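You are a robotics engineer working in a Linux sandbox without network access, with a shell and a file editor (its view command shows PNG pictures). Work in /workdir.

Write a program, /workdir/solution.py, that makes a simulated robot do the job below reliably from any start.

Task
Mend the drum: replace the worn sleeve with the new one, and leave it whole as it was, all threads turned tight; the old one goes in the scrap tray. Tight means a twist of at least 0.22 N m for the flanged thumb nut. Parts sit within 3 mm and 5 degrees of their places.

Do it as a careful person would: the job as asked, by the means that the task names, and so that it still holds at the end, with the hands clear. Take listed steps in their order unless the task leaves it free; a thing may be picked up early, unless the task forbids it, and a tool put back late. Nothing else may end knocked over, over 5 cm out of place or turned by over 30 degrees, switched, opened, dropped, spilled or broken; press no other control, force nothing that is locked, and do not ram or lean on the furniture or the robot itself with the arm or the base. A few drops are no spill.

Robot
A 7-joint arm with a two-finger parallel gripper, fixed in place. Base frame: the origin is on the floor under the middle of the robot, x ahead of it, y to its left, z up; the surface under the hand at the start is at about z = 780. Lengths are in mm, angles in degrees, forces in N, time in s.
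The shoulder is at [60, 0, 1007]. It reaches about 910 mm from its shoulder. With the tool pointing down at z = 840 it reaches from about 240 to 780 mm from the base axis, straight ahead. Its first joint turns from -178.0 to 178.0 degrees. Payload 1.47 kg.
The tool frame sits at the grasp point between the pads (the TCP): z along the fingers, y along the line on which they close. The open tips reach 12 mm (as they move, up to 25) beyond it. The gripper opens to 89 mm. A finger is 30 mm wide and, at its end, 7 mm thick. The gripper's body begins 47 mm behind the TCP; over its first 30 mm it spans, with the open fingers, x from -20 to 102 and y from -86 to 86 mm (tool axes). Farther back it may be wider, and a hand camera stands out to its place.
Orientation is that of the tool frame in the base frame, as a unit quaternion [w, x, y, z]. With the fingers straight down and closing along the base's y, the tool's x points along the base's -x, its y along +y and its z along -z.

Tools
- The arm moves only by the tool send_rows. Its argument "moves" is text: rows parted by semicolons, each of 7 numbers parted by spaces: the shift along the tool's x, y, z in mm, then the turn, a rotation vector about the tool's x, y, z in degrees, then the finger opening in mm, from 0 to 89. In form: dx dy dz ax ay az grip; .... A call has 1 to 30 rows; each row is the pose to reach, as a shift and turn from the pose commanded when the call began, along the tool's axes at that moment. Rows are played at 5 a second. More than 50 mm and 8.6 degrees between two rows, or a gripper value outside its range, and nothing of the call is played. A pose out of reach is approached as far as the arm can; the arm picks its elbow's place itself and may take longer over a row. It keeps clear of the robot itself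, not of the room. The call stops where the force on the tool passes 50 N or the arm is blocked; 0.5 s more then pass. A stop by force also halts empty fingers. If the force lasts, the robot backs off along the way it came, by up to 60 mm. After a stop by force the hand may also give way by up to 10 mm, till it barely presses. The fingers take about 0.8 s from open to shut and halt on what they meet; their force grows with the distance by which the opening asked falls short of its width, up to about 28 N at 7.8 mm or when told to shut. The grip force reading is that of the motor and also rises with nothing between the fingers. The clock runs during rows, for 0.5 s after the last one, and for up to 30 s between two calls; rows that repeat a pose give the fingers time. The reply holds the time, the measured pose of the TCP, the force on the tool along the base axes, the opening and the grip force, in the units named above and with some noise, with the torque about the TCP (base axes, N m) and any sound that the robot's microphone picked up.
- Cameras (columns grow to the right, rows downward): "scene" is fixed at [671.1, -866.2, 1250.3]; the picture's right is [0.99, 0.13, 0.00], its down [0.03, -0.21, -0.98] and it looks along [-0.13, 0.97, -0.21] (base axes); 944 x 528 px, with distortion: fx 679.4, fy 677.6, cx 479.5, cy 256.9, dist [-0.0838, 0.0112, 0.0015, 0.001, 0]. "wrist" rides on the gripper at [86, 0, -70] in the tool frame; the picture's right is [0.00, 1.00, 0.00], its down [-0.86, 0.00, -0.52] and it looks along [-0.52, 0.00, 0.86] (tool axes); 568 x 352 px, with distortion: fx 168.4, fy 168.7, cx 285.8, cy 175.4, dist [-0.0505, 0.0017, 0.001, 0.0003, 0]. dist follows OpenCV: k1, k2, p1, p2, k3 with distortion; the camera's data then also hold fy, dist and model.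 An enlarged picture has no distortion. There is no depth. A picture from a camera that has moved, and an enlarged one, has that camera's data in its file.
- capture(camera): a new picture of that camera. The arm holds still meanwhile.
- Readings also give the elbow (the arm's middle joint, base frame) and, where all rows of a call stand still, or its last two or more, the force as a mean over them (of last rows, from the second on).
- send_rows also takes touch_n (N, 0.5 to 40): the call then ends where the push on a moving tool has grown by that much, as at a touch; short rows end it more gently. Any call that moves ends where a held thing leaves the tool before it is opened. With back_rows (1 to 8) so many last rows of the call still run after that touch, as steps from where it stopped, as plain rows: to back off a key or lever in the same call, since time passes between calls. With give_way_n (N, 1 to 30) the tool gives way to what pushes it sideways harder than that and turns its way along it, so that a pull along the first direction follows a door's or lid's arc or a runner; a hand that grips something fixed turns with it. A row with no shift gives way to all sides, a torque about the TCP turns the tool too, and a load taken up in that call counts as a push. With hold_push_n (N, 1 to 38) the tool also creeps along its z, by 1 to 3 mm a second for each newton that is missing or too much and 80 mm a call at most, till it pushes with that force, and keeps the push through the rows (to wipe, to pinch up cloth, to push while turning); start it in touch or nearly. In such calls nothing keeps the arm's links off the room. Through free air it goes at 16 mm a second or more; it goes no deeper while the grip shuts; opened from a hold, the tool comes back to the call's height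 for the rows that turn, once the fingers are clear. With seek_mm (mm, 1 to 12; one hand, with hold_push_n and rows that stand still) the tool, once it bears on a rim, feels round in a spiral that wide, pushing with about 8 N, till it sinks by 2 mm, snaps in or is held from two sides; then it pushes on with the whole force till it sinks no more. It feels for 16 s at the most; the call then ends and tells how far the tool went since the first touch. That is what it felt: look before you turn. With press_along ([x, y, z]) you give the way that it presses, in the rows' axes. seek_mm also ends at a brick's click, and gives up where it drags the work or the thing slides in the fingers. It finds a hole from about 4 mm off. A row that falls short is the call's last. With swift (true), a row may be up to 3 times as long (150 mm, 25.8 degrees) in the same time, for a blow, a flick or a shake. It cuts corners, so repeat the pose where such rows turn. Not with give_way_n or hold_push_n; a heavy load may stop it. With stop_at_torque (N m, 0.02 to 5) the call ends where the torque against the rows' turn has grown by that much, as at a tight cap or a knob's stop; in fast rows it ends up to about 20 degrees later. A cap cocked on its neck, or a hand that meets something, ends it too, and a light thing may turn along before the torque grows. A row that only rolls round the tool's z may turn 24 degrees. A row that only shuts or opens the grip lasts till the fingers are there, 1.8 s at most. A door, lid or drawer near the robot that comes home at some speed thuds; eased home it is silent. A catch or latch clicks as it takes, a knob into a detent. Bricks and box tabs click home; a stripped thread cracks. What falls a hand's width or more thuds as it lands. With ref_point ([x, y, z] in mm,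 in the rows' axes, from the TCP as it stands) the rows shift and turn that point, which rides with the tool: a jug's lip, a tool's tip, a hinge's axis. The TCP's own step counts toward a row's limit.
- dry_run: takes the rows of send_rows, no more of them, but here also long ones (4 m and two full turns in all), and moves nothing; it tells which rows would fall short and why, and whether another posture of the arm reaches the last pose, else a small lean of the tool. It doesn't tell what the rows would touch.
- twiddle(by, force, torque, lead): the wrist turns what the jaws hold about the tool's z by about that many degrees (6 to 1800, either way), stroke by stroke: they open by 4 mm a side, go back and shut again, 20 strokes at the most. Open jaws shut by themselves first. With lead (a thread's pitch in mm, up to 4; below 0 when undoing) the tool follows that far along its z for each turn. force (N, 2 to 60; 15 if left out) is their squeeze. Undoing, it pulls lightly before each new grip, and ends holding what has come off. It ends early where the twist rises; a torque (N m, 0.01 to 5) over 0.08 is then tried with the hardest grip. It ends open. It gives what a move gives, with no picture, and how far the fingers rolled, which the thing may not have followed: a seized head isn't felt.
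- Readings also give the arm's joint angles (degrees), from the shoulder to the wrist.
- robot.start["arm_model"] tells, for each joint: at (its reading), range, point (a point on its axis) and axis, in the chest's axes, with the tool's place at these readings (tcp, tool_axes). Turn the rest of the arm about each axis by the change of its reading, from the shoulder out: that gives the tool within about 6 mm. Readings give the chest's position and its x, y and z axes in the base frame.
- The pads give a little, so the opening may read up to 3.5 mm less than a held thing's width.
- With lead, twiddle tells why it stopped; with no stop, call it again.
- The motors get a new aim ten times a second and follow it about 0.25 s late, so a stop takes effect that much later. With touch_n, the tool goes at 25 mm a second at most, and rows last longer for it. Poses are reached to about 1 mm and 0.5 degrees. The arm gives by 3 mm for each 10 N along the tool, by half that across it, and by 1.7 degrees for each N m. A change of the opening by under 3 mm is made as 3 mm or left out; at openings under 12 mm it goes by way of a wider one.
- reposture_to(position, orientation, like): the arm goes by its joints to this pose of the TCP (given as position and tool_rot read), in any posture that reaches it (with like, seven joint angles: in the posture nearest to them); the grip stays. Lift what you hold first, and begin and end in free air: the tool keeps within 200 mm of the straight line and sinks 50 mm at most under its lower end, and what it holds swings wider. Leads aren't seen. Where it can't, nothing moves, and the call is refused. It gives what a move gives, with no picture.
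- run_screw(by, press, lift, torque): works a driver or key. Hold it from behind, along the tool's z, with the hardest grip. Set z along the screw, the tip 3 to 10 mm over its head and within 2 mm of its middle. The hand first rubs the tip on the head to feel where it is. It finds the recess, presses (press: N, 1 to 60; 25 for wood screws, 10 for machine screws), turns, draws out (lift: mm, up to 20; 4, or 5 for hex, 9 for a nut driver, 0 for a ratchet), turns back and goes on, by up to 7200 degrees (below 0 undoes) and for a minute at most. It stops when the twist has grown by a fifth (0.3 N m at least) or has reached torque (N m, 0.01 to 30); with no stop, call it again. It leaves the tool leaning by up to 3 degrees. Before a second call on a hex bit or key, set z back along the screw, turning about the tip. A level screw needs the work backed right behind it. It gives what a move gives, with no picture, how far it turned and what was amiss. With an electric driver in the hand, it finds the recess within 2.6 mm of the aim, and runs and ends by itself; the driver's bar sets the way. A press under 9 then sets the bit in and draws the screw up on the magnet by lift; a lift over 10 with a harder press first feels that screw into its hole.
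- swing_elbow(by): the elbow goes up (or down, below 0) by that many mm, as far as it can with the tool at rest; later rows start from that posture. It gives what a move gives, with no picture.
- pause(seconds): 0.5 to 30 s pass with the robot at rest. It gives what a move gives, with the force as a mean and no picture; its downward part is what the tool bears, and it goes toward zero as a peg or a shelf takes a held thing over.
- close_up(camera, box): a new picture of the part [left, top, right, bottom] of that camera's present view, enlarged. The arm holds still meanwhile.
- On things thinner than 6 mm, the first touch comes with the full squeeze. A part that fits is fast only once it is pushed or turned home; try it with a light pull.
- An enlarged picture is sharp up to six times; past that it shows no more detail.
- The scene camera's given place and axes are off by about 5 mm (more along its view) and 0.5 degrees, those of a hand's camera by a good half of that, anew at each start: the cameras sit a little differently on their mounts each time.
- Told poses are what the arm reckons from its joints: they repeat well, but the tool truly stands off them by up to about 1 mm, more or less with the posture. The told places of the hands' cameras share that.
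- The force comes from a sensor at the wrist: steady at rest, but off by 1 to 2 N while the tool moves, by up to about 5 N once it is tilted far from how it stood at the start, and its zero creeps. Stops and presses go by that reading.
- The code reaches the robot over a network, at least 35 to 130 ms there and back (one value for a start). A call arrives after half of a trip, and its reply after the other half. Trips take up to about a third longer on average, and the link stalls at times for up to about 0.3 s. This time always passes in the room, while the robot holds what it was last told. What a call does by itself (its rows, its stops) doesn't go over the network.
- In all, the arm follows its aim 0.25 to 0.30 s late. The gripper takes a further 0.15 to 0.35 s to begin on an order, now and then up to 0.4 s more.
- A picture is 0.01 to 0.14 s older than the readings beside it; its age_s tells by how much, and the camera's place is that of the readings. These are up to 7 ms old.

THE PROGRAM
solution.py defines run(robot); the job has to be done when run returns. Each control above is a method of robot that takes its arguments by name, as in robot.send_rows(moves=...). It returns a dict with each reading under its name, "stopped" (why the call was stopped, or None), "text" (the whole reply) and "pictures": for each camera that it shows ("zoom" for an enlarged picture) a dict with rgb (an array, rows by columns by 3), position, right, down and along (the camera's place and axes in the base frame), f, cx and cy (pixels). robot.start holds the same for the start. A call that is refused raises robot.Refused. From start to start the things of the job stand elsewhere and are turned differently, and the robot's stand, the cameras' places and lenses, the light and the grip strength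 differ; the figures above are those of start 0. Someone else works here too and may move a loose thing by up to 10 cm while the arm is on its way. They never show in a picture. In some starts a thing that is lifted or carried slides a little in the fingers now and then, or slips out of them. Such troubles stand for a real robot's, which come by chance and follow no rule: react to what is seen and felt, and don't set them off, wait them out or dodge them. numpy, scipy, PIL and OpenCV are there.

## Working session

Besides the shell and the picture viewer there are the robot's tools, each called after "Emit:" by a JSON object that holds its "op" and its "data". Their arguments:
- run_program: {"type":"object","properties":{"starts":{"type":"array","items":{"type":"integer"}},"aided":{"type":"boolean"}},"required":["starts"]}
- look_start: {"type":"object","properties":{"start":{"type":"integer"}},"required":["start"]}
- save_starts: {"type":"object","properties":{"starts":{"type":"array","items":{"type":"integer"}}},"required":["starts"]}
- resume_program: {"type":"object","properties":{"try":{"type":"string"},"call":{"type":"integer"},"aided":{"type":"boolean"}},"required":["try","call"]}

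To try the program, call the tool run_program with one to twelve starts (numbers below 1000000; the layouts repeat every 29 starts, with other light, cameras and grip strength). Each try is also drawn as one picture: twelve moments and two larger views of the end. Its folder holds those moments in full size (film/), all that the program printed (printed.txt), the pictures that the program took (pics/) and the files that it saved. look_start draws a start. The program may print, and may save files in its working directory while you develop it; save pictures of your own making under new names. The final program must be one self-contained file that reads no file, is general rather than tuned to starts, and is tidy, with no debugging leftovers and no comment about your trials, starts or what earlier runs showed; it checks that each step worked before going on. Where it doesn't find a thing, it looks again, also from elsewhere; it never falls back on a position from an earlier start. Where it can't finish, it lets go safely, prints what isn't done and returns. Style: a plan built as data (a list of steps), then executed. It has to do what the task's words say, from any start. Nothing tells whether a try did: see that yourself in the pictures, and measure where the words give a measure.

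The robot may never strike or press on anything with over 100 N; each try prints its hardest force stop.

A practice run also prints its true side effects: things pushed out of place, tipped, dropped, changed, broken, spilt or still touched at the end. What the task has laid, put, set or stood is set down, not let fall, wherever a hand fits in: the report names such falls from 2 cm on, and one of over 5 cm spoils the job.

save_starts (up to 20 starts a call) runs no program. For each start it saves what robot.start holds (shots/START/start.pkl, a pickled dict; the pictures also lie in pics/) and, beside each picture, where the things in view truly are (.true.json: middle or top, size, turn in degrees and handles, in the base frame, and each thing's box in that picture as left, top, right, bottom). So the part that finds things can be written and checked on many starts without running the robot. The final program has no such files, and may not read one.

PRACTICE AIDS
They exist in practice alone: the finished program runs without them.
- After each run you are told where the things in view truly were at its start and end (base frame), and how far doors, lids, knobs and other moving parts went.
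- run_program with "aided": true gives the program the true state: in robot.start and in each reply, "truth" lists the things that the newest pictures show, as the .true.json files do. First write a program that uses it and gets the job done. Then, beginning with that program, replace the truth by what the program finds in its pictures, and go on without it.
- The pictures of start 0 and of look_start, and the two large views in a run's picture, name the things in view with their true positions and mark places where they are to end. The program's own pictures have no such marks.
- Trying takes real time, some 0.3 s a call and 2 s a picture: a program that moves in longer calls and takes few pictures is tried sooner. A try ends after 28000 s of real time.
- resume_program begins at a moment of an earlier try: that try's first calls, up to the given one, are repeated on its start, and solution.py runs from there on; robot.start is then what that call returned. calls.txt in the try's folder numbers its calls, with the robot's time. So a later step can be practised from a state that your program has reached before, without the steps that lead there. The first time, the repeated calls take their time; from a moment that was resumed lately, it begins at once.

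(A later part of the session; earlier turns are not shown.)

Emit:
{"op": "run_program", "data": {"starts": [7,11], "aided": true}}

```text
start 7: the program ran to its end; ended at 947 s after 500 calls; force stops 0; side effects: none; picture: runs/010_start7/film.png
truly, at the start (base frame, mm): arbor block middle [534.0, -33.0, 867.0], turned -40.0 degrees; new sleeve middle [591.0, -13.0, 820.0], turned -66.0 degrees; spacer ring middle [535.0, -33.0, 848.0], turned -37.0 degrees; blue sleeve middle [535.0, -33.0, 870.0], turned -37.0 degrees; spacer ring middle [535.0, -33.0, 892.0], turned -37.0 degrees; yellow sleeve middle [535.0, -33.0, 914.0], turned -36.0 degrees; flanged thumb nut middle [534.0, -33.0, 940.0], turned -36.0 degrees; worn sleeve middle [535.0, -33.0, 826.0], turned -37.0 degrees; scrap top [572.0, 305.0, 784.0], turned -103.0 degrees; wooden holder middle [410.0, 140.0, 859.0], turned -90.0 degrees; scrap tray middle [572.0, 305.0, 797.0], turned -103.0 degrees
truly, at the end (base frame, mm): arbor block middle [534.0, -33.0, 867.0], turned -40.0 degrees; new sleeve middle [534.0, -34.0, 826.0], turned 172.0 degrees; spacer ring middle [534.0, -32.0, 848.0], turned -127.0 degrees; blue sleeve middle [534.0, -33.0, 870.0], turned -36.0 degrees; spacer ring middle [795.0, -179.0, 786.0], turned -83.0 degrees; yellow sleeve middle [390.0, -77.0, 796.0], turned 43.0 degrees; flanged thumb nut middle [641.0, -127.0, 790.0], turned -66.0 degrees; worn sleeve middle [570.0, 303.0, 800.0], turned -137.0 degrees; scrap top [572.0, 305.0, 784.0], turned -103.0 degrees; wooden holder middle [605.0, -313.0, 859.0], turned 5.0 degrees; wooden holder middle [495.0, -300.0, 859.0], turned 12.0 degrees; leaflet middle [764.0, 220.0, 913.0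], turned -90.0 degrees; wooden holder middle [513.0, -402.0, 859.0], turned -80.0 degrees
Not done: the fingers did not get the upper ring
7 ['497 the new sleeve has to be gripped anew', '686 the blue sleeve has to be gripped anew', '810 the upper ring found no ground at the table', '833 the upper ring found no ground at the table']

start 11: the program ran to its end; ended at 534 s after 256 calls; force stops 0; side effects: none; picture: runs/010_start11/film.png
truly, at the start (base frame, mm): arbor block middle [700.0, 72.0, 867.0], turned 3.0 degrees; new sleeve middle [788.0, 95.0, 796.0], turned -7.0 degrees; spacer ring middle [700.0, 72.0, 848.0], turned 3.0 degrees; blue sleeve middle [700.0, 72.0, 870.0], turned 3.0 degrees; spacer ring middle [700.0, 72.0, 892.0], turned 3.0 degrees; yellow sleeve middle [700.0, 72.0, 914.0], turned 3.0 degrees; flanged thumb nut middle [700.0, 72.0, 940.0], turned 3.0 degrees; worn sleeve middle [700.0, 72.0, 826.0], turned 3.0 degrees; scrap top [391.0, -8.0, 784.0], turned -19.0 degrees; wooden holder middle [610.0, -90.0, 859.0], turned 0.0 degrees; scrap tray middle [391.0, -8.0, 797.0], turned -19.0 degrees
truly, at the end (base frame, mm): arbor block middle [700.0, 72.0, 867.0], turned 3.0 degrees; new sleeve middle [788.0, 95.0, 796.0], turned -7.0 degrees; spacer ring middle [755.0, -47.0, 786.0], turned 110.0 degrees; blue sleeve middle [279.0, 76.0, 796.0], turned -128.0 degrees; spacer ring middle [456.0, 102.0, 786.0], turned 151.0 degrees; yellow sleeve middle [805.0, -123.0, 796.0], turned 93.0 degrees; flanged thumb nut middle [580.0, 78.0, 790.0], turned -129.0 degrees; worn sleeve middle [391.0, -10.0, 800.0], turned -119.0 degrees; scrap top [391.0, -8.0, 784.0], turned -19.0 degrees; wooden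 holder middle [610.0, -90.0, 859.0], turned 0.0 degrees; leaflet middle [581.0, 255.0, 913.0], turned 2.0 degrees; scrap tray middle [391.0, -8.0, 797.0], turned -19.0 degrees
Not done: the new sleeve was not at its place
5 ['505 the new sleeve was not at its place', '511 the new sleeve was not at its place', '518 the new sleeve was not at its place', '524 the new sleeve was not at its place']
```

```bash
cd /workdir && wc -l src/*.py && cat src/g_job.py
```

```text
   77 src/a_head.py
   64 src/b_view.py
  188 src/c_arm.py
   85 src/d_map.py
  126 src/e_parts.py
  173 src/f_bench.py
  471 src/g_job.py
   64 src/z_dev.py
 1248 total
class Job:
    """The steps of the plan."""
    STROKE = 288.0

    def __init__(self, robot):
        self.robot = robot
        self.arm = Arm(robot)
        self.eye = Eye(self.arm)
        self.bench = Bench(self.arm.chain)
        self.shoulder = self.arm.chain.shoulder
        self.held = self.first_hold = None
        self.unloaded = np.zeros(3)

    # Moving about

    def swing(self):
        return self.bench.swing(self.arm.aim, self.arm.aim_axes)

    def load(self):
        """Points on the held part, in tool axes."""
        if not self.held:
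            return []
        part = self.held
        rim = part.girth * toward(np.arange(0, 360, 20))
        return [GRIP + (rim + (z - part.hold) * UP) @ lean(0, part.tilt) for z in np.linspace(0, part.height, 4)]

    def rise(self):
        arm = self.arm
        level = HOVER - (arm.aim_axes @ GRIP)[2]
        if arm.aim[2] < level - 1:
            arm.follow([(at_height(arm.aim, min(arm.aim[2] + 10, level)), arm.aim_axes),
                        (at_height(arm.aim, level), arm.aim_axes)], step=25)

    def travel(self, point, axes):
        """Take the grip point to a point above the things, passing over all that is in the way."""
        arm = self.arm
        self.rise()
        if abs(arm.joints[2]) > 35:
            arm.move(arm.aim + 60 * (UP - toward(bearing(arm.aim - self.shoulder))))
            arm.repose(arm.aim, arm.aim_axes)
        goal = point - axes @ GRIP
        ends = arm.chain.solve([arm.aim, goal], [arm.aim_axes, axes])[0]
        joints = np.linspace(*ends, int(np.abs(ends[1] - ends[0]).max() / 7) + 3)[1:-1]
        places, turns = arm.chain.forward(joints)[2:]
        lift = np.maximum(HOVER - (places + turns @ GRIP)[:, 2], 0)
        for _ in range(10 if self.bench.relief else 0):
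            lift += 12 * (self.bench.arm_room(joints, arm.opening, load=self.load(), lift=lift) < 15)
        places += np.outer(ndimage.maximum_filter1d(lift, 3), UP)
        if not arm.follow([*zip(places, turns), (goal, axes)], rest=1):
            raise Trouble(f'the arm was stopped on its way: {arm.stopped}')

    def hover(self, grasp, what):
        if grasp is None:
            raise Trouble(f'there is no room for the hand at the {what}')
        self.travel(at_height(grasp.point, HOVER), grasp.axes)

    def descend(self, z):
        """Lower the grip point to that height, where it should touch nothing."""
        if not self.arm.go_level(z - (self.arm.aim_axes @ GRIP)[2], touch_n=6):
            raise Trouble('the hand met something on its way down')

    def look_from_above(self, target, reach, slant=20):
        vantage = self.bench.vantage(target, slant, self.swing())
        if vantage is None:
            return None
        self.travel(*vantage)
        return self.eye.look(target, reach, self.load())

    # Finding things

    def view_from(self, heading, radius, swing, tilt):
        """A whole picture from high above a point given by its heading and distance from the shoulder."""
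        arm, axes = self.arm, lean(heading + swing, tilt)
        place = at_height(self.shoulder + radius * toward(heading), TABLE + 440) - axes @ CAMERA
        if length(turn_vector(arm.aim_axes.T @ axes)) < 30:
            arm.move(place, axes, rest=1)
        elif arm.aim[2] < TABLE + 340 or not arm.repose(place, axes):
            self.travel(place + axes @ GRIP, axes)
        return self.eye.look()

    def spot_drum(self):
        """Rough place of the drum: from the scene camera, else by looking round with the hand."""
        places = grid(self.shoulder, 850, 8, TABLE)
        first = View(self.robot.capture(camera='scene')['pictures']['scene'])
        others = (self.view_from(heading, 450, 120, 0) for heading in range(120, -121, -30))
        for view in itertools.chain([first], others):
            place, score = best_of(places, drum_score([view], places))
            if score > 0.2:
                return place
        raise Trouble('the drum is nowhere to be seen')

    def find_drum(self):
        """Find the drum, and use it to learn how the wrist camera sits."""
        arm, part = self.arm, self.bench.parts['yellow sleeve']
        place = self.spot_drum()
        heading = bearing(place - self.shoulder)
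        radius = max(length((place - self.shoulder) * FLAT) - 100, 430)
        view = self.view_from(heading + np.degrees(180 / radius), radius, 110, 0)
        places = grid(place, 160, 3, TABLE)
        place, score = best_of(places, ndimage.gaussian_filter(drum_score([view], places), 2))
        if score < 0.12:
            raise Trouble('the drum is not where it seemed to be')
        self.bench.set_arbor(place)
        views = []
        for swing, back, up in ((130, 100, 100), (130, 0, 0), (90, 80, 0), (0, 50, 0), (0, 0, 0), (-90, 80, 0), (-130, 0, 0)):
            arm.move(at_height(place - back * toward(heading), HOVER + up), lean(heading + swing), rest=1)
            views.append(self.eye.look(part.middle, 50))
        self.bench.set_arbor(self.eye.calibrate(views, part, part.foot))

    def survey(self):
        """Map the table round the drum from two arcs of views, and find the tray and the new sleeve."""
        bench = self.bench
        heading, radius = bearing(bench.arbor - self.shoulder), length((bench.arbor - self.shoulder) * FLAT)
        arcs = [[self.view_from(heading + np.degrees(way * aside / far), far, swing, tilt)
                 for aside in range(-240, 241, 80)]
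                for far, swing, tilt, way in ((max(radius - 180, 400), -90, -15, 1),
                                              (np.clip(radius + 30, 590, 690), 0, -22, -1))]
        views = arcs[0] + arcs[1]
        places = grid(bench.arbor, 130, 4, TABLE)
        if length(best_of(places, drum_score(views, places))[0] - bench.arbor) > 15:
            self.find_drum()
            raise Trouble('the drum has been moved')
        bench.block_turn = find_square(views, 'green', BLOCK_SIDE, at_height(bench.arbor, BLOCK_TOP), 3)[1]
        bench.tray, bench.tray_turn, score = find_square(views, 'orange', TRAY_SIDE, at_height(bench.arbor, TRAY_RIM), 500)
        if score < 0.12:
            raise Trouble('the scrap tray is nowhere to be seen')
        self.spot_new_sleeve(views)
        pairs = [pair for arc in arcs for way in (1, -1) for pair in itertools.pairwise(arc[::way])]
        bench.set_relief(Relief(pairs, bench.arbor))

    def spot_new_sleeve(self, views):
        bench, part = self.bench, self.bench.parts['new sleeve']
        feet = grid(bench.arbor, 450, 6, TABLE)
        feet[..., 2] = bench.ground(feet)
        seen = sum(view.sample(view.sight, feet) for view in views)
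        tint = sum(view.wall_tint(part.colour, feet, part.radius, part.height) for view in views) / np.maximum(seen, 3)
        found = []
        for _ in range(10):
            foot, red = best_of(feet, tint)
            tint[length(feet - foot) < 45] = 0
            near = grid(foot, 10, 1, foot[2]).reshape(-1, 3)
            scores = [edge_score(view, part, near, UP, 1) for view in views if view.sample(view.sight, foot[None]) > 0.5]
            if red > 0.1 and len(scores) > 1:
                found.append(best_of(near, np.mean(scores, 0)))
        foot, score = max(found, key=lambda entry: entry[1], default=(None, 0))
        if score < 0.25:
            raise Trouble('the new sleeve is nowhere to be seen')
        part.foot, part.axis = foot, UP

    def sight_arbor(self):
        """Find the arbor by the uppermost sleeve or ring on it. False if it is not about where it was."""
        bench = self.bench
        part = [part for part in [bench.collar, *bench.stack] if part.tilt][-1]
        foot, score = locate(self.eye.look(part.middle, 45), part, part.foot, 14)
        if score > 0.45:
            bench.set_arbor(foot)
        return score > 0.45

    def find_block(self):
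        """Look for the drum's block round the place where it was."""
        bench = self.bench
        for slant in (15, 28):
            view = self.look_from_above(at_height(bench.arbor, BLOCK_TOP), 200, slant)
            if view:
                place, angle, score = find_square([view], 'green', BLOCK_SIDE, at_height(bench.arbor, BLOCK_TOP), 150)
                if score > 0.03:
                    bench.block_turn = angle
                    return bench.set_arbor(place)
        raise Trouble('the drum is not where it was')

    def find_tray(self):
        bench = self.bench
        for slant in (8, 20):
            view = self.look_from_above(bench.tray, 220, slant)
            if view:
                place, angle, score = find_square([view], 'orange', TRAY_SIDE, bench.tray, 150)
                if score > 0.1:
                    moved = length(place - bench.tray) > 25
                    bench.tray, bench.tray_turn = place, angle
                    if not moved:
                        return
        raise Trouble('the scrap tray is not where it was')

    def sight_part(self, view, part, guess, reach):
        """Foot of the part if it stands within reach of the guess, else None."""
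        bench = self.bench
        feet = grid(guess, reach, 2.5, TABLE).reshape(-1, 3)
        feet[:, 2] = bench.ground(feet)
        for other in bench.parts.values():
            if other is not part and other.foot is not None:
                feet = feet[length((feet - other.middle) * FLAT) > 30]
        if not len(feet):
            return None
        foot, score = locate(view, part, best_of(feet, edge_score(view, part, feet, UP, 1))[0], 4)
        coloured = not part.colour or view.wall_tint(part.colour, foot[None], part.radius, part.height)[0] > 0.05
        return foot if score > 0.45 and coloured else None

    def search(self, part):
        """Look for a part that is not where it was, ever farther from there."""
        bench, last = self.bench, at_height(part.foot, TABLE)
        stations = [last + far * toward(float(heading)) for far, spacing in ((0, 360), (170, 60), (340, 30))
                    for heading in range(0, 360, spacing)]
        for station in stations:
            view = self.look_from_above(station, 150)
            foot = self.sight_part(view, part, station, 150) if view else None
            if foot is not None:
                part.foot, part.axis = foot, UP
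                return
        raise Trouble(f'the {part.name} is nowhere to be seen')

    # Holding

    def close_on(self, part):
        self.arm.set_opening(2 * part.radius - 12)
        if abs(self.arm.width + 1 - 2 * part.radius) > 4:
            self.arm.set_opening(part.opening)
            raise Trouble(f'the fingers did not get the {part.name}')

    def see_hold(self):
        arm, part = self.arm, self.held
        view = self.eye.look(arm.place + arm.axes @ np.mean(self.load(), (0, 1)), 36)
        return locate_in_hand(view, part, arm.place, arm.axes)

    def take(self, part):
        """Note that the gripped part is in the hand, and how it sits there."""
        if part in self.bench.stack:
            self.bench.stack.remove(part)
        self.held, part.foot = part, None
        self.first_hold = self.see_hold()

    def check_grip(self):
        arm, part = self.arm, self.held
        if part and arm.width < 2 * part.radius - 8:
            self.held, part.foot, part.axis = None, at_height(arm.place, TABLE), UP
            raise Trouble(f'the {part.name} slipped out of the fingers')

    def slide(self):
        """How far the held part's foot has slid, in tool axes, and how far it has tipped since it was gripped."""
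        self.check_grip()
        (foot, axis, _), (first_foot, first_axis, _) = self.see_hold(), self.first_hold
        shift, tip = (foot - first_foot) * [1, 0, 1], np.degrees(np.arcsin(np.cross(first_axis, axis)[1]))
        return (shift, tip) if length(shift) > 1.2 or abs(tip) > 2 else (np.zeros(3), 0.0)

    def let_go(self, foot):
        part, self.held = self.held, None
        self.arm.set_opening(part.opening)
        part.foot, part.axis = foot, UP
        self.rise()

    def fetch(self, name):
        """Get the part into the hand from wherever it is."""
        part = self.bench.parts[name]
        if part in self.bench.stack:
            self.pull_off(part)
        elif self.held is not part:
            self.pick_up(part)
        return part

    def pick_up(self, part):
        arm, bench = self.arm, self.bench
        arm.opening = part.opening
        grasp = bench.table_grasp(part, self.swing())
        foot = None
        if grasp:
            self.hover(grasp, part.name)
            self.descend(part.foot[2] + 100)
            arm.feel()
            foot = self.sight_part(self.eye.look(part.middle, 45), part, part.foot, 20)
        if foot is None:
            self.search(part)
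            raise Trouble(f'the {part.name} was not at its place')
        moved, part.foot = length(foot - part.foot), foot
        if moved > max(grasp.room / 3, 2):
            raise Trouble(f'the {part.name} was not at its place')
        place = foot + part.hold * UP - grasp.axes @ GRIP
        arm.move(at_height(place, arm.aim[2]))
        self.descend(foot[2] + part.height + 26)
        arm.settle(at_height(place, arm.aim[2]), grasp.axes)
        self.descend(foot[2] + part.hold)
        arm.settle(place, grasp.axes)
        self.close_on(part)
        self.take(part)
        self.rise()

    def set_down(self, grasp, what):
        arm, part = self.arm, self.held
        self.hover(grasp, what)
        shift, tip = self.slide()
        off = arm.aim_axes @ shift
        self.descend(grasp.point[2] - off[2] + 6 + abs(tip) / 2)
        if arm.go_level(arm.aim[2] - 13 - abs(tip) / 2, 1.5, touch_n=3):
            raise Trouble(f'the {part.name} found no ground at the {what}')
        self.check_grip()
        self.let_go(grasp.point + off * FLAT - part.hold * UP)

    # At the arbor

    def go_to_arbor(self, part, level, swing):
        """Hover over the arbor, having seen that it is there; gives the tool's axes."""
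        bench = self.bench
        for _ in range(4):
            before = bench.arbor
            if part.tilt:
                grasp = bench.arbor_grasp(part, level)
            else:
                grasp = Grasp(before, lean(bearing(before - self.shoulder) + swing), 0, 0)
            self.hover(grasp, 'drum')
            if not self.sight_arbor():
                self.find_block()
            elif length(bench.arbor - before) < 5:
                return grasp.axes
        raise Trouble('the arbor is not to be made out')

    def pull_off(self, part):
        arm, bench = self.arm, self.bench
        arm.opening = part.opening
        axes = self.go_to_arbor(part, part.foot[2], -self.STROKE / 2)
        arm.settle(at_height(bench.arbor, HOVER) - axes @ GRIP, axes)
        self.descend(part.foot[2] + part.hold)
        arm.settle(part.foot + part.hold * UP - axes @ GRIP, axes)
        self.unloaded = arm.force
        self.close_on(part)
        arm.ease(self.unloaded)
        if not part.tilt:
            self.unscrew(part)
        self.take(part)
        for _ in range(8):
            if arm.go_level(HOVER - (axes @ GRIP)[2], touch_n=7):
                return
            self.check_grip()
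            arm.ease(self.unloaded)
        bench.stack.append(part)
        self.let_go(None)
        bench.set_arbor(bench.arbor)
        raise Trouble(f'the {part.name} sticks on the arbor')

    def regrip(self, nut, by):
        self.arm.set_opening(nut.opening - 4)
        self.arm.roll(by)
        self.close_on(nut)

    def unscrew(self, nut):
        """Turn the nut stroke by stroke until it follows a light pull."""
        arm = self.arm
        for stroke in range(1, 25):
            arm.roll(-self.STROKE, -PITCH * self.STROKE / 360)
            if stroke * self.STROKE > 360 * THREAD / PITCH:
                level = arm.aim[2]
                if arm.go_level(level + 5, 1, touch_n=5) and (arm.feel() - self.unloaded)[2] > -4:
                    return
                arm.go_level(level)
            self.regrip(nut, self.STROKE)
        raise Trouble('the nut does not come off')

    def thread(self, part):
        """Lower the held part over the arbor until it rests; gives the height of its foot then."""
        arm, bench = self.arm, self.bench
        rest = bench.stack_top() + (0 if part.tilt else THREAD)
        axes = self.go_to_arbor(part, rest, self.STROKE / 2)
        shift, tip = self.slide()
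        if length(shift) < 4 and abs(tip) < 3:
            foot = axes @ (GRIP + shift) - part.hold * UP
            along = toward(bearing(axes[:, 0]))
            for off in (0 * along, 2 * along, -2 * along, 2 * axes[:, 1], -2 * axes[:, 1]):
                arm.settle(at_height(bench.arbor + off, ARBOR_TIP + 5) - foot, axes)
                self.unloaded = arm.force
                if self.slip_on(rest, foot[2]):
                    return
                arm.ease(self.unloaded)
                arm.go_level(ARBOR_TIP + 5 - foot[2])
        self.set_down(bench.free_spot(part, self.swing()), 'table')
        raise Trouble(f'the {part.name} has to be gripped anew')

    def slip_on(self, rest, foot):
        """Feel the way down the arbor. foot is the height of the part's foot over the TCP."""
        arm = self.arm
        if not arm.go_level(ARBOR_TIP - 7 - foot, 2, touch_n=5):
            self.check_grip()
            return False
        for level in sorted({max(SHOULDER - 8, rest + 5), rest + 5}, reverse=True):
            for push in (6, 9, 12, 15):
                done = arm.go_level(level - foot, 3 if level > SHOULDER - 10 else 5, touch_n=push)
                self.check_grip()
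                arm.ease(self.unloaded)
                if done:
                    break
            else:
                return False
        for push in (3, 6):
            arm.go_level(rest - 5 - foot, 1.2, touch_n=push)
            if arm.place[2] + foot < rest + 1.5:
                break
        return arm.place[2] + foot < rest + 3

    def screw_down(self, nut):
        """Run the nut down its thread, then turn it on in small steps until it is tight."""
        arm = self.arm
        for _ in range(20):
            if not arm.roll(self.STROKE, PITCH * self.STROKE / 360, 12 if _ > 6 else 23.5, stop_at_torque=0.15):
                break
            self.regrip(nut, -self.STROKE)
        else:
            raise Trouble('the nut does not take the thread')
        arm.set_opening(nut.opening - 4)
        if self.swing() < 0:
            arm.roll(-72)
        idle = self.twist()
        arm.set_opening(0)
        for _ in range(30):
            arm.roll(2, step=1.5)
            if idle - self.twist() < -TIGHT:
                return
        raise Trouble('the nut does not get tight')

    def twist(self):
        """The torque about the vertical, as the median of a few readings."""
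        readings = [self.arm.torque[2]]
        for _ in range(2):
            self.arm.move(self.arm.aim)
            readings.append(self.arm.torque[2])
        return np.median(readings)

    # Steps

    def lay_aside(self, name):
        part = self.fetch(name)
        self.set_down(self.bench.free_spot(part, self.swing()), 'table')

    def scrap(self, name):
        part = self.fetch(name)
        self.find_tray()
        self.set_down(self.bench.tray_grasp(part), 'scrap tray')

    def fit(self, name):
        part = self.fetch(name)
        self.thread(part)
        if not part.tilt:
            self.screw_down(part)
        self.bench.stack.append(part)
        self.let_go(None)
        self.bench.set_arbor(self.bench.arbor)

    def withdraw(self):
        arm = self.arm
        self.rise()
        arm.move(arm.aim + 90 * (UP - toward(bearing(arm.aim - self.shoulder))))


PLAN = [
    (Job.find_drum,), (Job.survey,),
    (Job.lay_aside, 'nut'), (Job.lay_aside, 'yellow sleeve'), (Job.lay_aside, 'upper ring'),
    (Job.lay_aside, 'blue sleeve'), (Job.lay_aside, 'lower ring'), (Job.scrap, 'worn sleeve'),
    (Job.fit, 'new sleeve'), (Job.fit, 'lower ring'), (Job.fit, 'blue sleeve'),
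    (Job.fit, 'upper ring'), (Job.fit, 'yellow sleeve'), (Job.fit, 'nut'),
]


def run(robot):
    job = Job(robot)
    for number, (step, *arguments) in enumerate(PLAN):
        for _ in range(5):
            try:
                job.check_grip()
                step(job, *arguments)
                break
            except Trouble as trouble:
                reason = trouble
        else:
            print('Not done:', reason)
            break
    job.withdraw()
```

```bash
cd /workdir && cat src/a_head.py src/b_view.py src/c_arm.py
```

```text
"""Replaces the worn sleeve of a sanding drum. Lengths are in mm, angles in degrees."""
import itertools
from dataclasses import dataclass

import cv2
import numpy as np
from scipy import ndimage, optimize
from scipy.spatial.transform import Rotation

TABLE = 780.0
BLOCK_SIDE, BLOCK_TOP = 120.0, TABLE + 24
TRAY_SIDE, TRAY_FLOOR, TRAY_RIM = 130.0, TABLE + 4, TABLE + 35
SEAT, ARBOR_TIP = TABLE + 30, TABLE + 173
SHOULDER = TABLE + 144  # Where the arbor narrows to its thread.
PITCH, THREAD = 1.0, 7.3  # The nut rises by THREAD until it is free.
HOVER = ARBOR_TIP + 43
TIGHT = 0.34  # N m; well over the twist that is asked for.
CAMERA = np.array([86.0, 0.0, -70.0])
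GRIP = np.array([0.0, 0.0, 10.0])  # The point between the pads that lies on a held part's axis.
UP = np.array([0.0, 0.0, 1.0])
FLAT = np.array([1.0, 1.0, 0.0])

# Hue and its spread for the colours of the job.
HUES = {'yellow': (49, 13), 'blue': (217, 20), 'red': (9, 11), 'orange': (16, 11),
        'brass': (42, 13), 'green': (168, 42), 'beige': (38, 25)}


def turn(vector):
    """Rotation matrix of a rotation vector."""
    return Rotation.from_rotvec(vector, degrees=True).as_matrix()


def turn_vector(matrix):
    return Rotation.from_matrix(matrix).as_rotvec(degrees=True)


def lean(heading, tilt=0.0):
    """Tool orientation with the camera's side toward heading and the hand leaning that way."""
    angles = np.stack(np.broadcast_arrays(heading, tilt), -1)
    return Rotation.from_euler('ZY', angles, degrees=True).as_matrix() * [1, -1, -1]


def toward(heading):
    angle = np.radians(heading)
    return np.stack([np.cos(angle), np.sin(angle), 0 * angle], -1)


def bearing(vector):
    return np.degrees(np.arctan2(vector[..., 1], vector[..., 0]))


def wrap(angle):
    return (angle + 180) % 360 - 180


def at_height(point, z):
    return point * FLAT + z * UP


def length(vector):
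    return np.linalg.norm(vector, axis=-1)


def grid(middle, reach, step, z):
    """Points of a level square round middle; y grows with the rows and x with the columns."""
    ticks = np.arange(-int(reach / step), int(reach / step) + 1) * step
    x, y = np.meshgrid(middle[0] + ticks, middle[1] + ticks)
    return np.stack([x, y, np.full(x.shape, float(z))], -1)


def best_of(candidates, scores):
    index = np.unravel_index(np.argmax(scores), scores.shape)
    return candidates[index], scores[index]


class Trouble(Exception):
    """A step did not work out; it may be tried again."""
class View:
    """An undistorted picture together with the place and axes of its camera."""

    def __init__(self, picture):
        self.rgb = np.ascontiguousarray(picture['rgb'])
        self.lens = np.array([[picture['f'], 0, picture['cx']],
                              [0, picture.get('fy', picture['f']), picture['cy']], [0, 0, 1.0]])
        if 'dist' in picture:
            self.rgb = cv2.undistort(self.rgb, self.lens, np.array(picture['dist'], float))
        self.told_place = np.array(picture['position'], float)
        self.told_axes = Rotation.from_matrix(
            np.array([picture['right'], picture['down'], picture['along']]).T).as_matrix()
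        self.place, self.axes = self.told_place, self.told_axes
        self.tints, self.fields = {}, {}

    def remount(self, mount):
        """Correct the camera's pose by a shift and a turn along its own axes."""
        self.place = self.told_place + self.told_axes @ mount[:3]
        self.axes = self.told_axes @ turn(mount[3:])
        return self

    def project(self, points):
        seen = (points - self.place) @ self.axes @ self.lens.T
        return np.where(seen[..., 2:] > 1, seen[..., :2] / np.maximum(seen[..., 2:], 1), -99.0)

    def sample(self, image, points):
        """Values of a picture-sized image where the points appear, 0 outside of it."""
        pixels = self.project(points)
        return ndimage.map_coordinates(image, [pixels[..., 1], pixels[..., 0]], np.float32, order=1)

    def tint(self, colour):
        """How strongly each pixel has the colour, from 0 to 1."""
        if colour not in self.tints:
            hsv = cv2.cvtColor(cv2.GaussianBlur(self.rgb.astype(np.float32), (0, 0), 0.7), cv2.COLOR_RGB2HSV)
            hue, spread = HUES[colour]
            strength = hsv[..., 1] * hsv[..., 2] / (hsv[..., 2] + 10)
            self.tints[colour] = strength * np.exp(-0.5 * (wrap(hsv[..., 0] - hue) / spread) ** 4)
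        return self.tints[colour]

    def edges(self, blur, power):
        """Edge field: complex numbers at twice the angle of the colour gradient."""
        if (blur, power) not in self.fields:
            shade = np.sqrt(self.rgb.astype(np.float32) + 10)
            dx, dy = (ndimage.gaussian_filter(shade, (1, 1, 0), order) for order in ((0, 1, 0), (1, 0, 0)))
            energy = ndimage.gaussian_filter((dx ** 2 + dy ** 2).sum(-1), blur)
            field = ndimage.gaussian_filter(((dx + 1j * dy) ** 2).sum(-1), blur)
            self.fields[blur, power] = field / (energy + 2 * np.percentile(energy, 25) + 0.004) ** power
        return self.fields[blur, power]

    def wall_tint(self, colour, feet, radius, height):
        """Mean tint on the near wall of upright cylinders, less the tint just beside them."""
        facing = bearing(self.place - feet)
        image = self.tint(colour)
        on = [self.sample(image, feet + radius * toward(facing + angle) + share * height * UP)
              for angle in (-45, 0, 45) for share in (0.2, 0.5, 0.8)]
        beside = [self.sample(image, feet + 1.4 * radius * toward(facing + angle) + height / 2 * UP)
                  for angle in (-90, 90)]
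        return np.maximum(np.mean(on, 0) - np.mean(beside, 0), 0)


def drum_score(views, feet):
    """How well a yellow sleeve above a blue one shows at each of the places."""
    return np.mean([np.sqrt(view.wall_tint('yellow', at_height(feet, 898), 25, 32)
                            * view.wall_tint('blue', at_height(feet, 854), 25, 32)) for view in views], 0)
class Chain:
    """Kinematics of the arm with its elbow up, for batches of poses."""

    def __init__(self, start):
        model = start['arm_model']
        chest = np.array(start['chest position'])
        self.at = np.array(model['at'])
        self.points = np.array(model['point']) + chest
        self.axes = np.array(model['axis']) / length(np.array(model['axis']))[:, None]
        self.tcp = np.array(model['tcp']) + chest
        self.tool = Rotation.from_matrix(np.array(model['tool_axes']).T).as_matrix()
        self.shoulder = self.points[0]

    def forward(self, joints):
        """Joint points, joint axes, TCP and tool axes."""
        turned = np.tile(np.eye(3), (len(joints), 1, 1))
        place = before = self.shoulder
        points, axes = [], []
        for point, axis, angle in zip(self.points, self.axes, (joints - self.at).T):
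            place, before = place + turned @ (point - before), point
            points.append(place)
            axes.append(turned @ axis)
            turned = turned @ turn(angle[:, None] * axis)
        return np.stack(points, 1), np.stack(axes, 1), place + turned @ (self.tcp - before), turned @ self.tool

    def solve(self, place, axes):
        """Joint angles for the poses, and which of them are reached."""
        place, axes = np.reshape(place, (-1, 3)), np.reshape(axes, (-1, 3, 3))
        joints = np.tile([0.0, 20, 0, 80, 0, 70, 0], (len(place), 1))
        joints[:, 0] = bearing(place - 247 * axes[:, :, 2] - self.shoulder)
        joints[:, 6] = wrap(joints[:, 0] - bearing(axes[:, :, 0]))
        free = [0, 1, 3, 4, 5, 6]
        for _ in range(16):
            points, hinges, tcp, tool = self.forward(joints)
            error = np.hstack([(place - tcp) / 300, np.radians(turn_vector(axes @ tool.transpose(0, 2, 1)))])
            effect = np.concatenate([np.cross(hinges, tcp[:, None] - points) / 300, hinges], 2)[:, free]
            step = np.linalg.solve(effect @ effect.transpose(0, 2, 1) + 1e-3 * np.eye(6), effect @ error[..., None])
            joints[:, free] += np.degrees(step / np.maximum(1, np.abs(step).max(1, keepdims=True) / 0.4))[..., 0]
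        joints[:, 4:] = wrap(joints[:, 4:])
        return joints, length(error) < 3e-3


class Arm:
    """Moves the tool in base coordinates and keeps the latest readings."""

    def __init__(self, robot):
        self.robot = robot
        self.chain = Chain(robot.start)
        self.opening = 89.0
        self.note(robot.start)
        self.accept()

    def note(self, reply):
        self.place = np.array(reply['position'], float)
        self.axes = Rotation.from_quat(np.roll(reply['tool_rot'], -1)).as_matrix()
        self.force = np.array(reply.get('mean force') or reply['ft_force'], float)
        self.torque = np.array(reply['wrist_torque'], float)
        self.width = reply['gripper_width']
        self.joints = np.array(reply['joint angles'], float)
        self.stopped = reply.get('stopped')

    def accept(self):
        """Take the measured pose as the one that the next rows count from."""
        self.aim, self.aim_axes = self.place, self.axes

    def play(self, poses, **options):
        """Go through the poses, one row each. False if the call was stopped."""
        for first in range(0, len(poses), 21):
            batch = poses[first:first + 21]
            rows = [[*(place - self.aim) @ self.aim_axes, *turn_vector(self.aim_axes.T @ axes)] for place, axes in batch]
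            if not self.send(rows, *batch[-1], **options):
                return False
        return True

    def send(self, rows, place, axes, **options):
        text = '; '.join(' '.join(f'{value:.2f}' for value in [*row, self.opening]) for row in rows)
        self.note(self.robot.send_rows(moves=text, **options))
        self.aim, self.aim_axes = place, axes
        if self.stopped:
            self.accept()
        return not self.stopped

    def follow(self, corners, step=45.0, rest=0, **options):
        """Go through the poses along straight lines, and stand still for some rows at the end."""
        poses = []
        for (here, axes), (there, goal) in itertools.pairwise([(self.aim, self.aim_axes), *corners]):
            swing = turn_vector(axes.T @ goal)
            count = int(max(length(there - here) / step, length(swing) / 8.2)) + 1
            poses += [(here + (there - here) * k / count, axes @ turn(swing * k / count)) for k in range(1, count + 1)]
        return self.play(poses + poses[-1:] * rest, **options)

    def move(self, place, axes=None, **options):
        return self.follow([(place, self.aim_axes if axes is None else axes)], **options)

    def settle(self, place, axes):
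        """Go to the pose through free air, and correct what the readings show to be left."""
        self.move(place, axes, rest=2)
        for _ in range(3):
            if length(place - self.place) < 0.5 and length(turn_vector(axes.T @ self.axes)) < 0.3:
                break
            self.accept()
            self.move(place, axes, rest=2)

    def go_level(self, z, step=5.0, **options):
        """Move the TCP straight up or down."""
        return self.move(at_height(self.aim, z), step=step, **options)

    def feel(self):
        """The force on the tool at rest."""
        self.move(self.aim, rest=2)
        return self.force

    def ease(self, unloaded):
        """Give way sideways until what is held no longer presses on the arbor."""
        for _ in range(4):
            push = (self.feel() - unloaded) * FLAT
            if length(push) < 2:
                break
            self.move(self.aim + push * min(0.15, 1.5 / length(push)))

    def roll(self, by, advance=0.0, step=23.5, **options):
        """Turn clockwise about the tool's z while going along it."""
        count = int(abs(by) / step) + 1
        rows = [[0, 0, advance * k / count, 0, 0, by * k / count] for k in range(1, count + 1)]
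        return self.send(rows, self.aim + advance * self.aim_axes[:, 2], self.aim_axes @ turn(by * UP), **options)

    def set_opening(self, opening):
        self.opening = opening
        self.move(self.aim)

    def repose(self, place, axes):
        """Go to the pose by the joints, ending with the elbow up. False if the robot refuses."""
        like = self.chain.solve(place, axes)[0][0]
        try:
            self.note(self.robot.reposture_to(position=place.tolist(), like=like.tolist(),
                                              orientation=np.roll(Rotation.from_matrix(axes).as_quat(), 1).tolist()))
        except self.robot.Refused:
            return False
        self.accept()
        return True


class Eye:
    """The wrist camera."""

    def __init__(self, arm):
        picture = arm.robot.start['pictures']['wrist']
        first = View(picture)
        self.arm, self.lens, self.distortion = arm, first.lens, np.array(picture['dist'], float)
        self.size = np.array(first.rgb.shape[1::-1])
        self.place, self.axes = (first.place - arm.place) @ arm.axes, arm.axes.T @ first.axes
        self.mount = np.zeros(6)

    def look(self, target=None, reach=0.0, load=()):
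        """The whole view, or an enlarged one of what lies within reach of the target."""
        if target is None:
            picture = self.arm.robot.capture(camera='wrist')['pictures']['wrist']
        else:
            middle = ((target - self.arm.place) @ self.arm.axes - self.place) @ self.axes
            ways = np.array([way for way in itertools.product((-1, 0, 1), repeat=3) if any(way)])
            ball = middle + reach * ways / length(ways)[:, None]
            rays = np.clip(ball / np.maximum(ball[:, 2:], 1), [-2, -1.3, 1], [2, 1.3, 1])
            pixels = cv2.projectPoints(rays, np.zeros(3), np.zeros(3), self.lens, self.distortion)[0][:, 0]
            box = [*np.clip(pixels.min(0), 0, self.size - 41), *np.clip(pixels.max(0), 40, self.size - 1)]
            picture = self.arm.robot.close_up(camera='wrist', box=[int(value) for value in box])['pictures']['zoom']
        view = View(picture).remount(self.mount)
        view.sight = open_sight(view, self.arm, load)
        return view

    def calibrate(self, views, part, guess):
        """Find how the camera sits on its mount from views of one upright part; gives that part's foot."""
        mark = 0.7 * part.height * UP
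        for reach in (16, 6, 4):
            marks = [view.project(locate(view, part, guess, reach)[0] + mark) for view in views]

            def misses(unknown):
                foot = np.append(unknown[6:], guess[2])
                off = [(view.remount(unknown[:6]).project(foot + mark) - pixel) * length(foot - view.place) / view.lens[0, 0]
                       for view, pixel in zip(views, marks)]
                return np.concatenate([*off, unknown[:3] / 12, unknown[3:6]])

            fit = optimize.least_squares(misses, [*self.mount, *guess[:2]], loss='soft_l1', f_scale=0.4)
            self.mount, guess = fit.x[:6], np.append(fit.x[6:], guess[2])
            spread = np.abs(misses(fit.x)[:-6]).max()
        if spread > 2:
            self.mount = np.zeros(6)
            raise Trouble('the views of the drum do not agree')
        return guess
```

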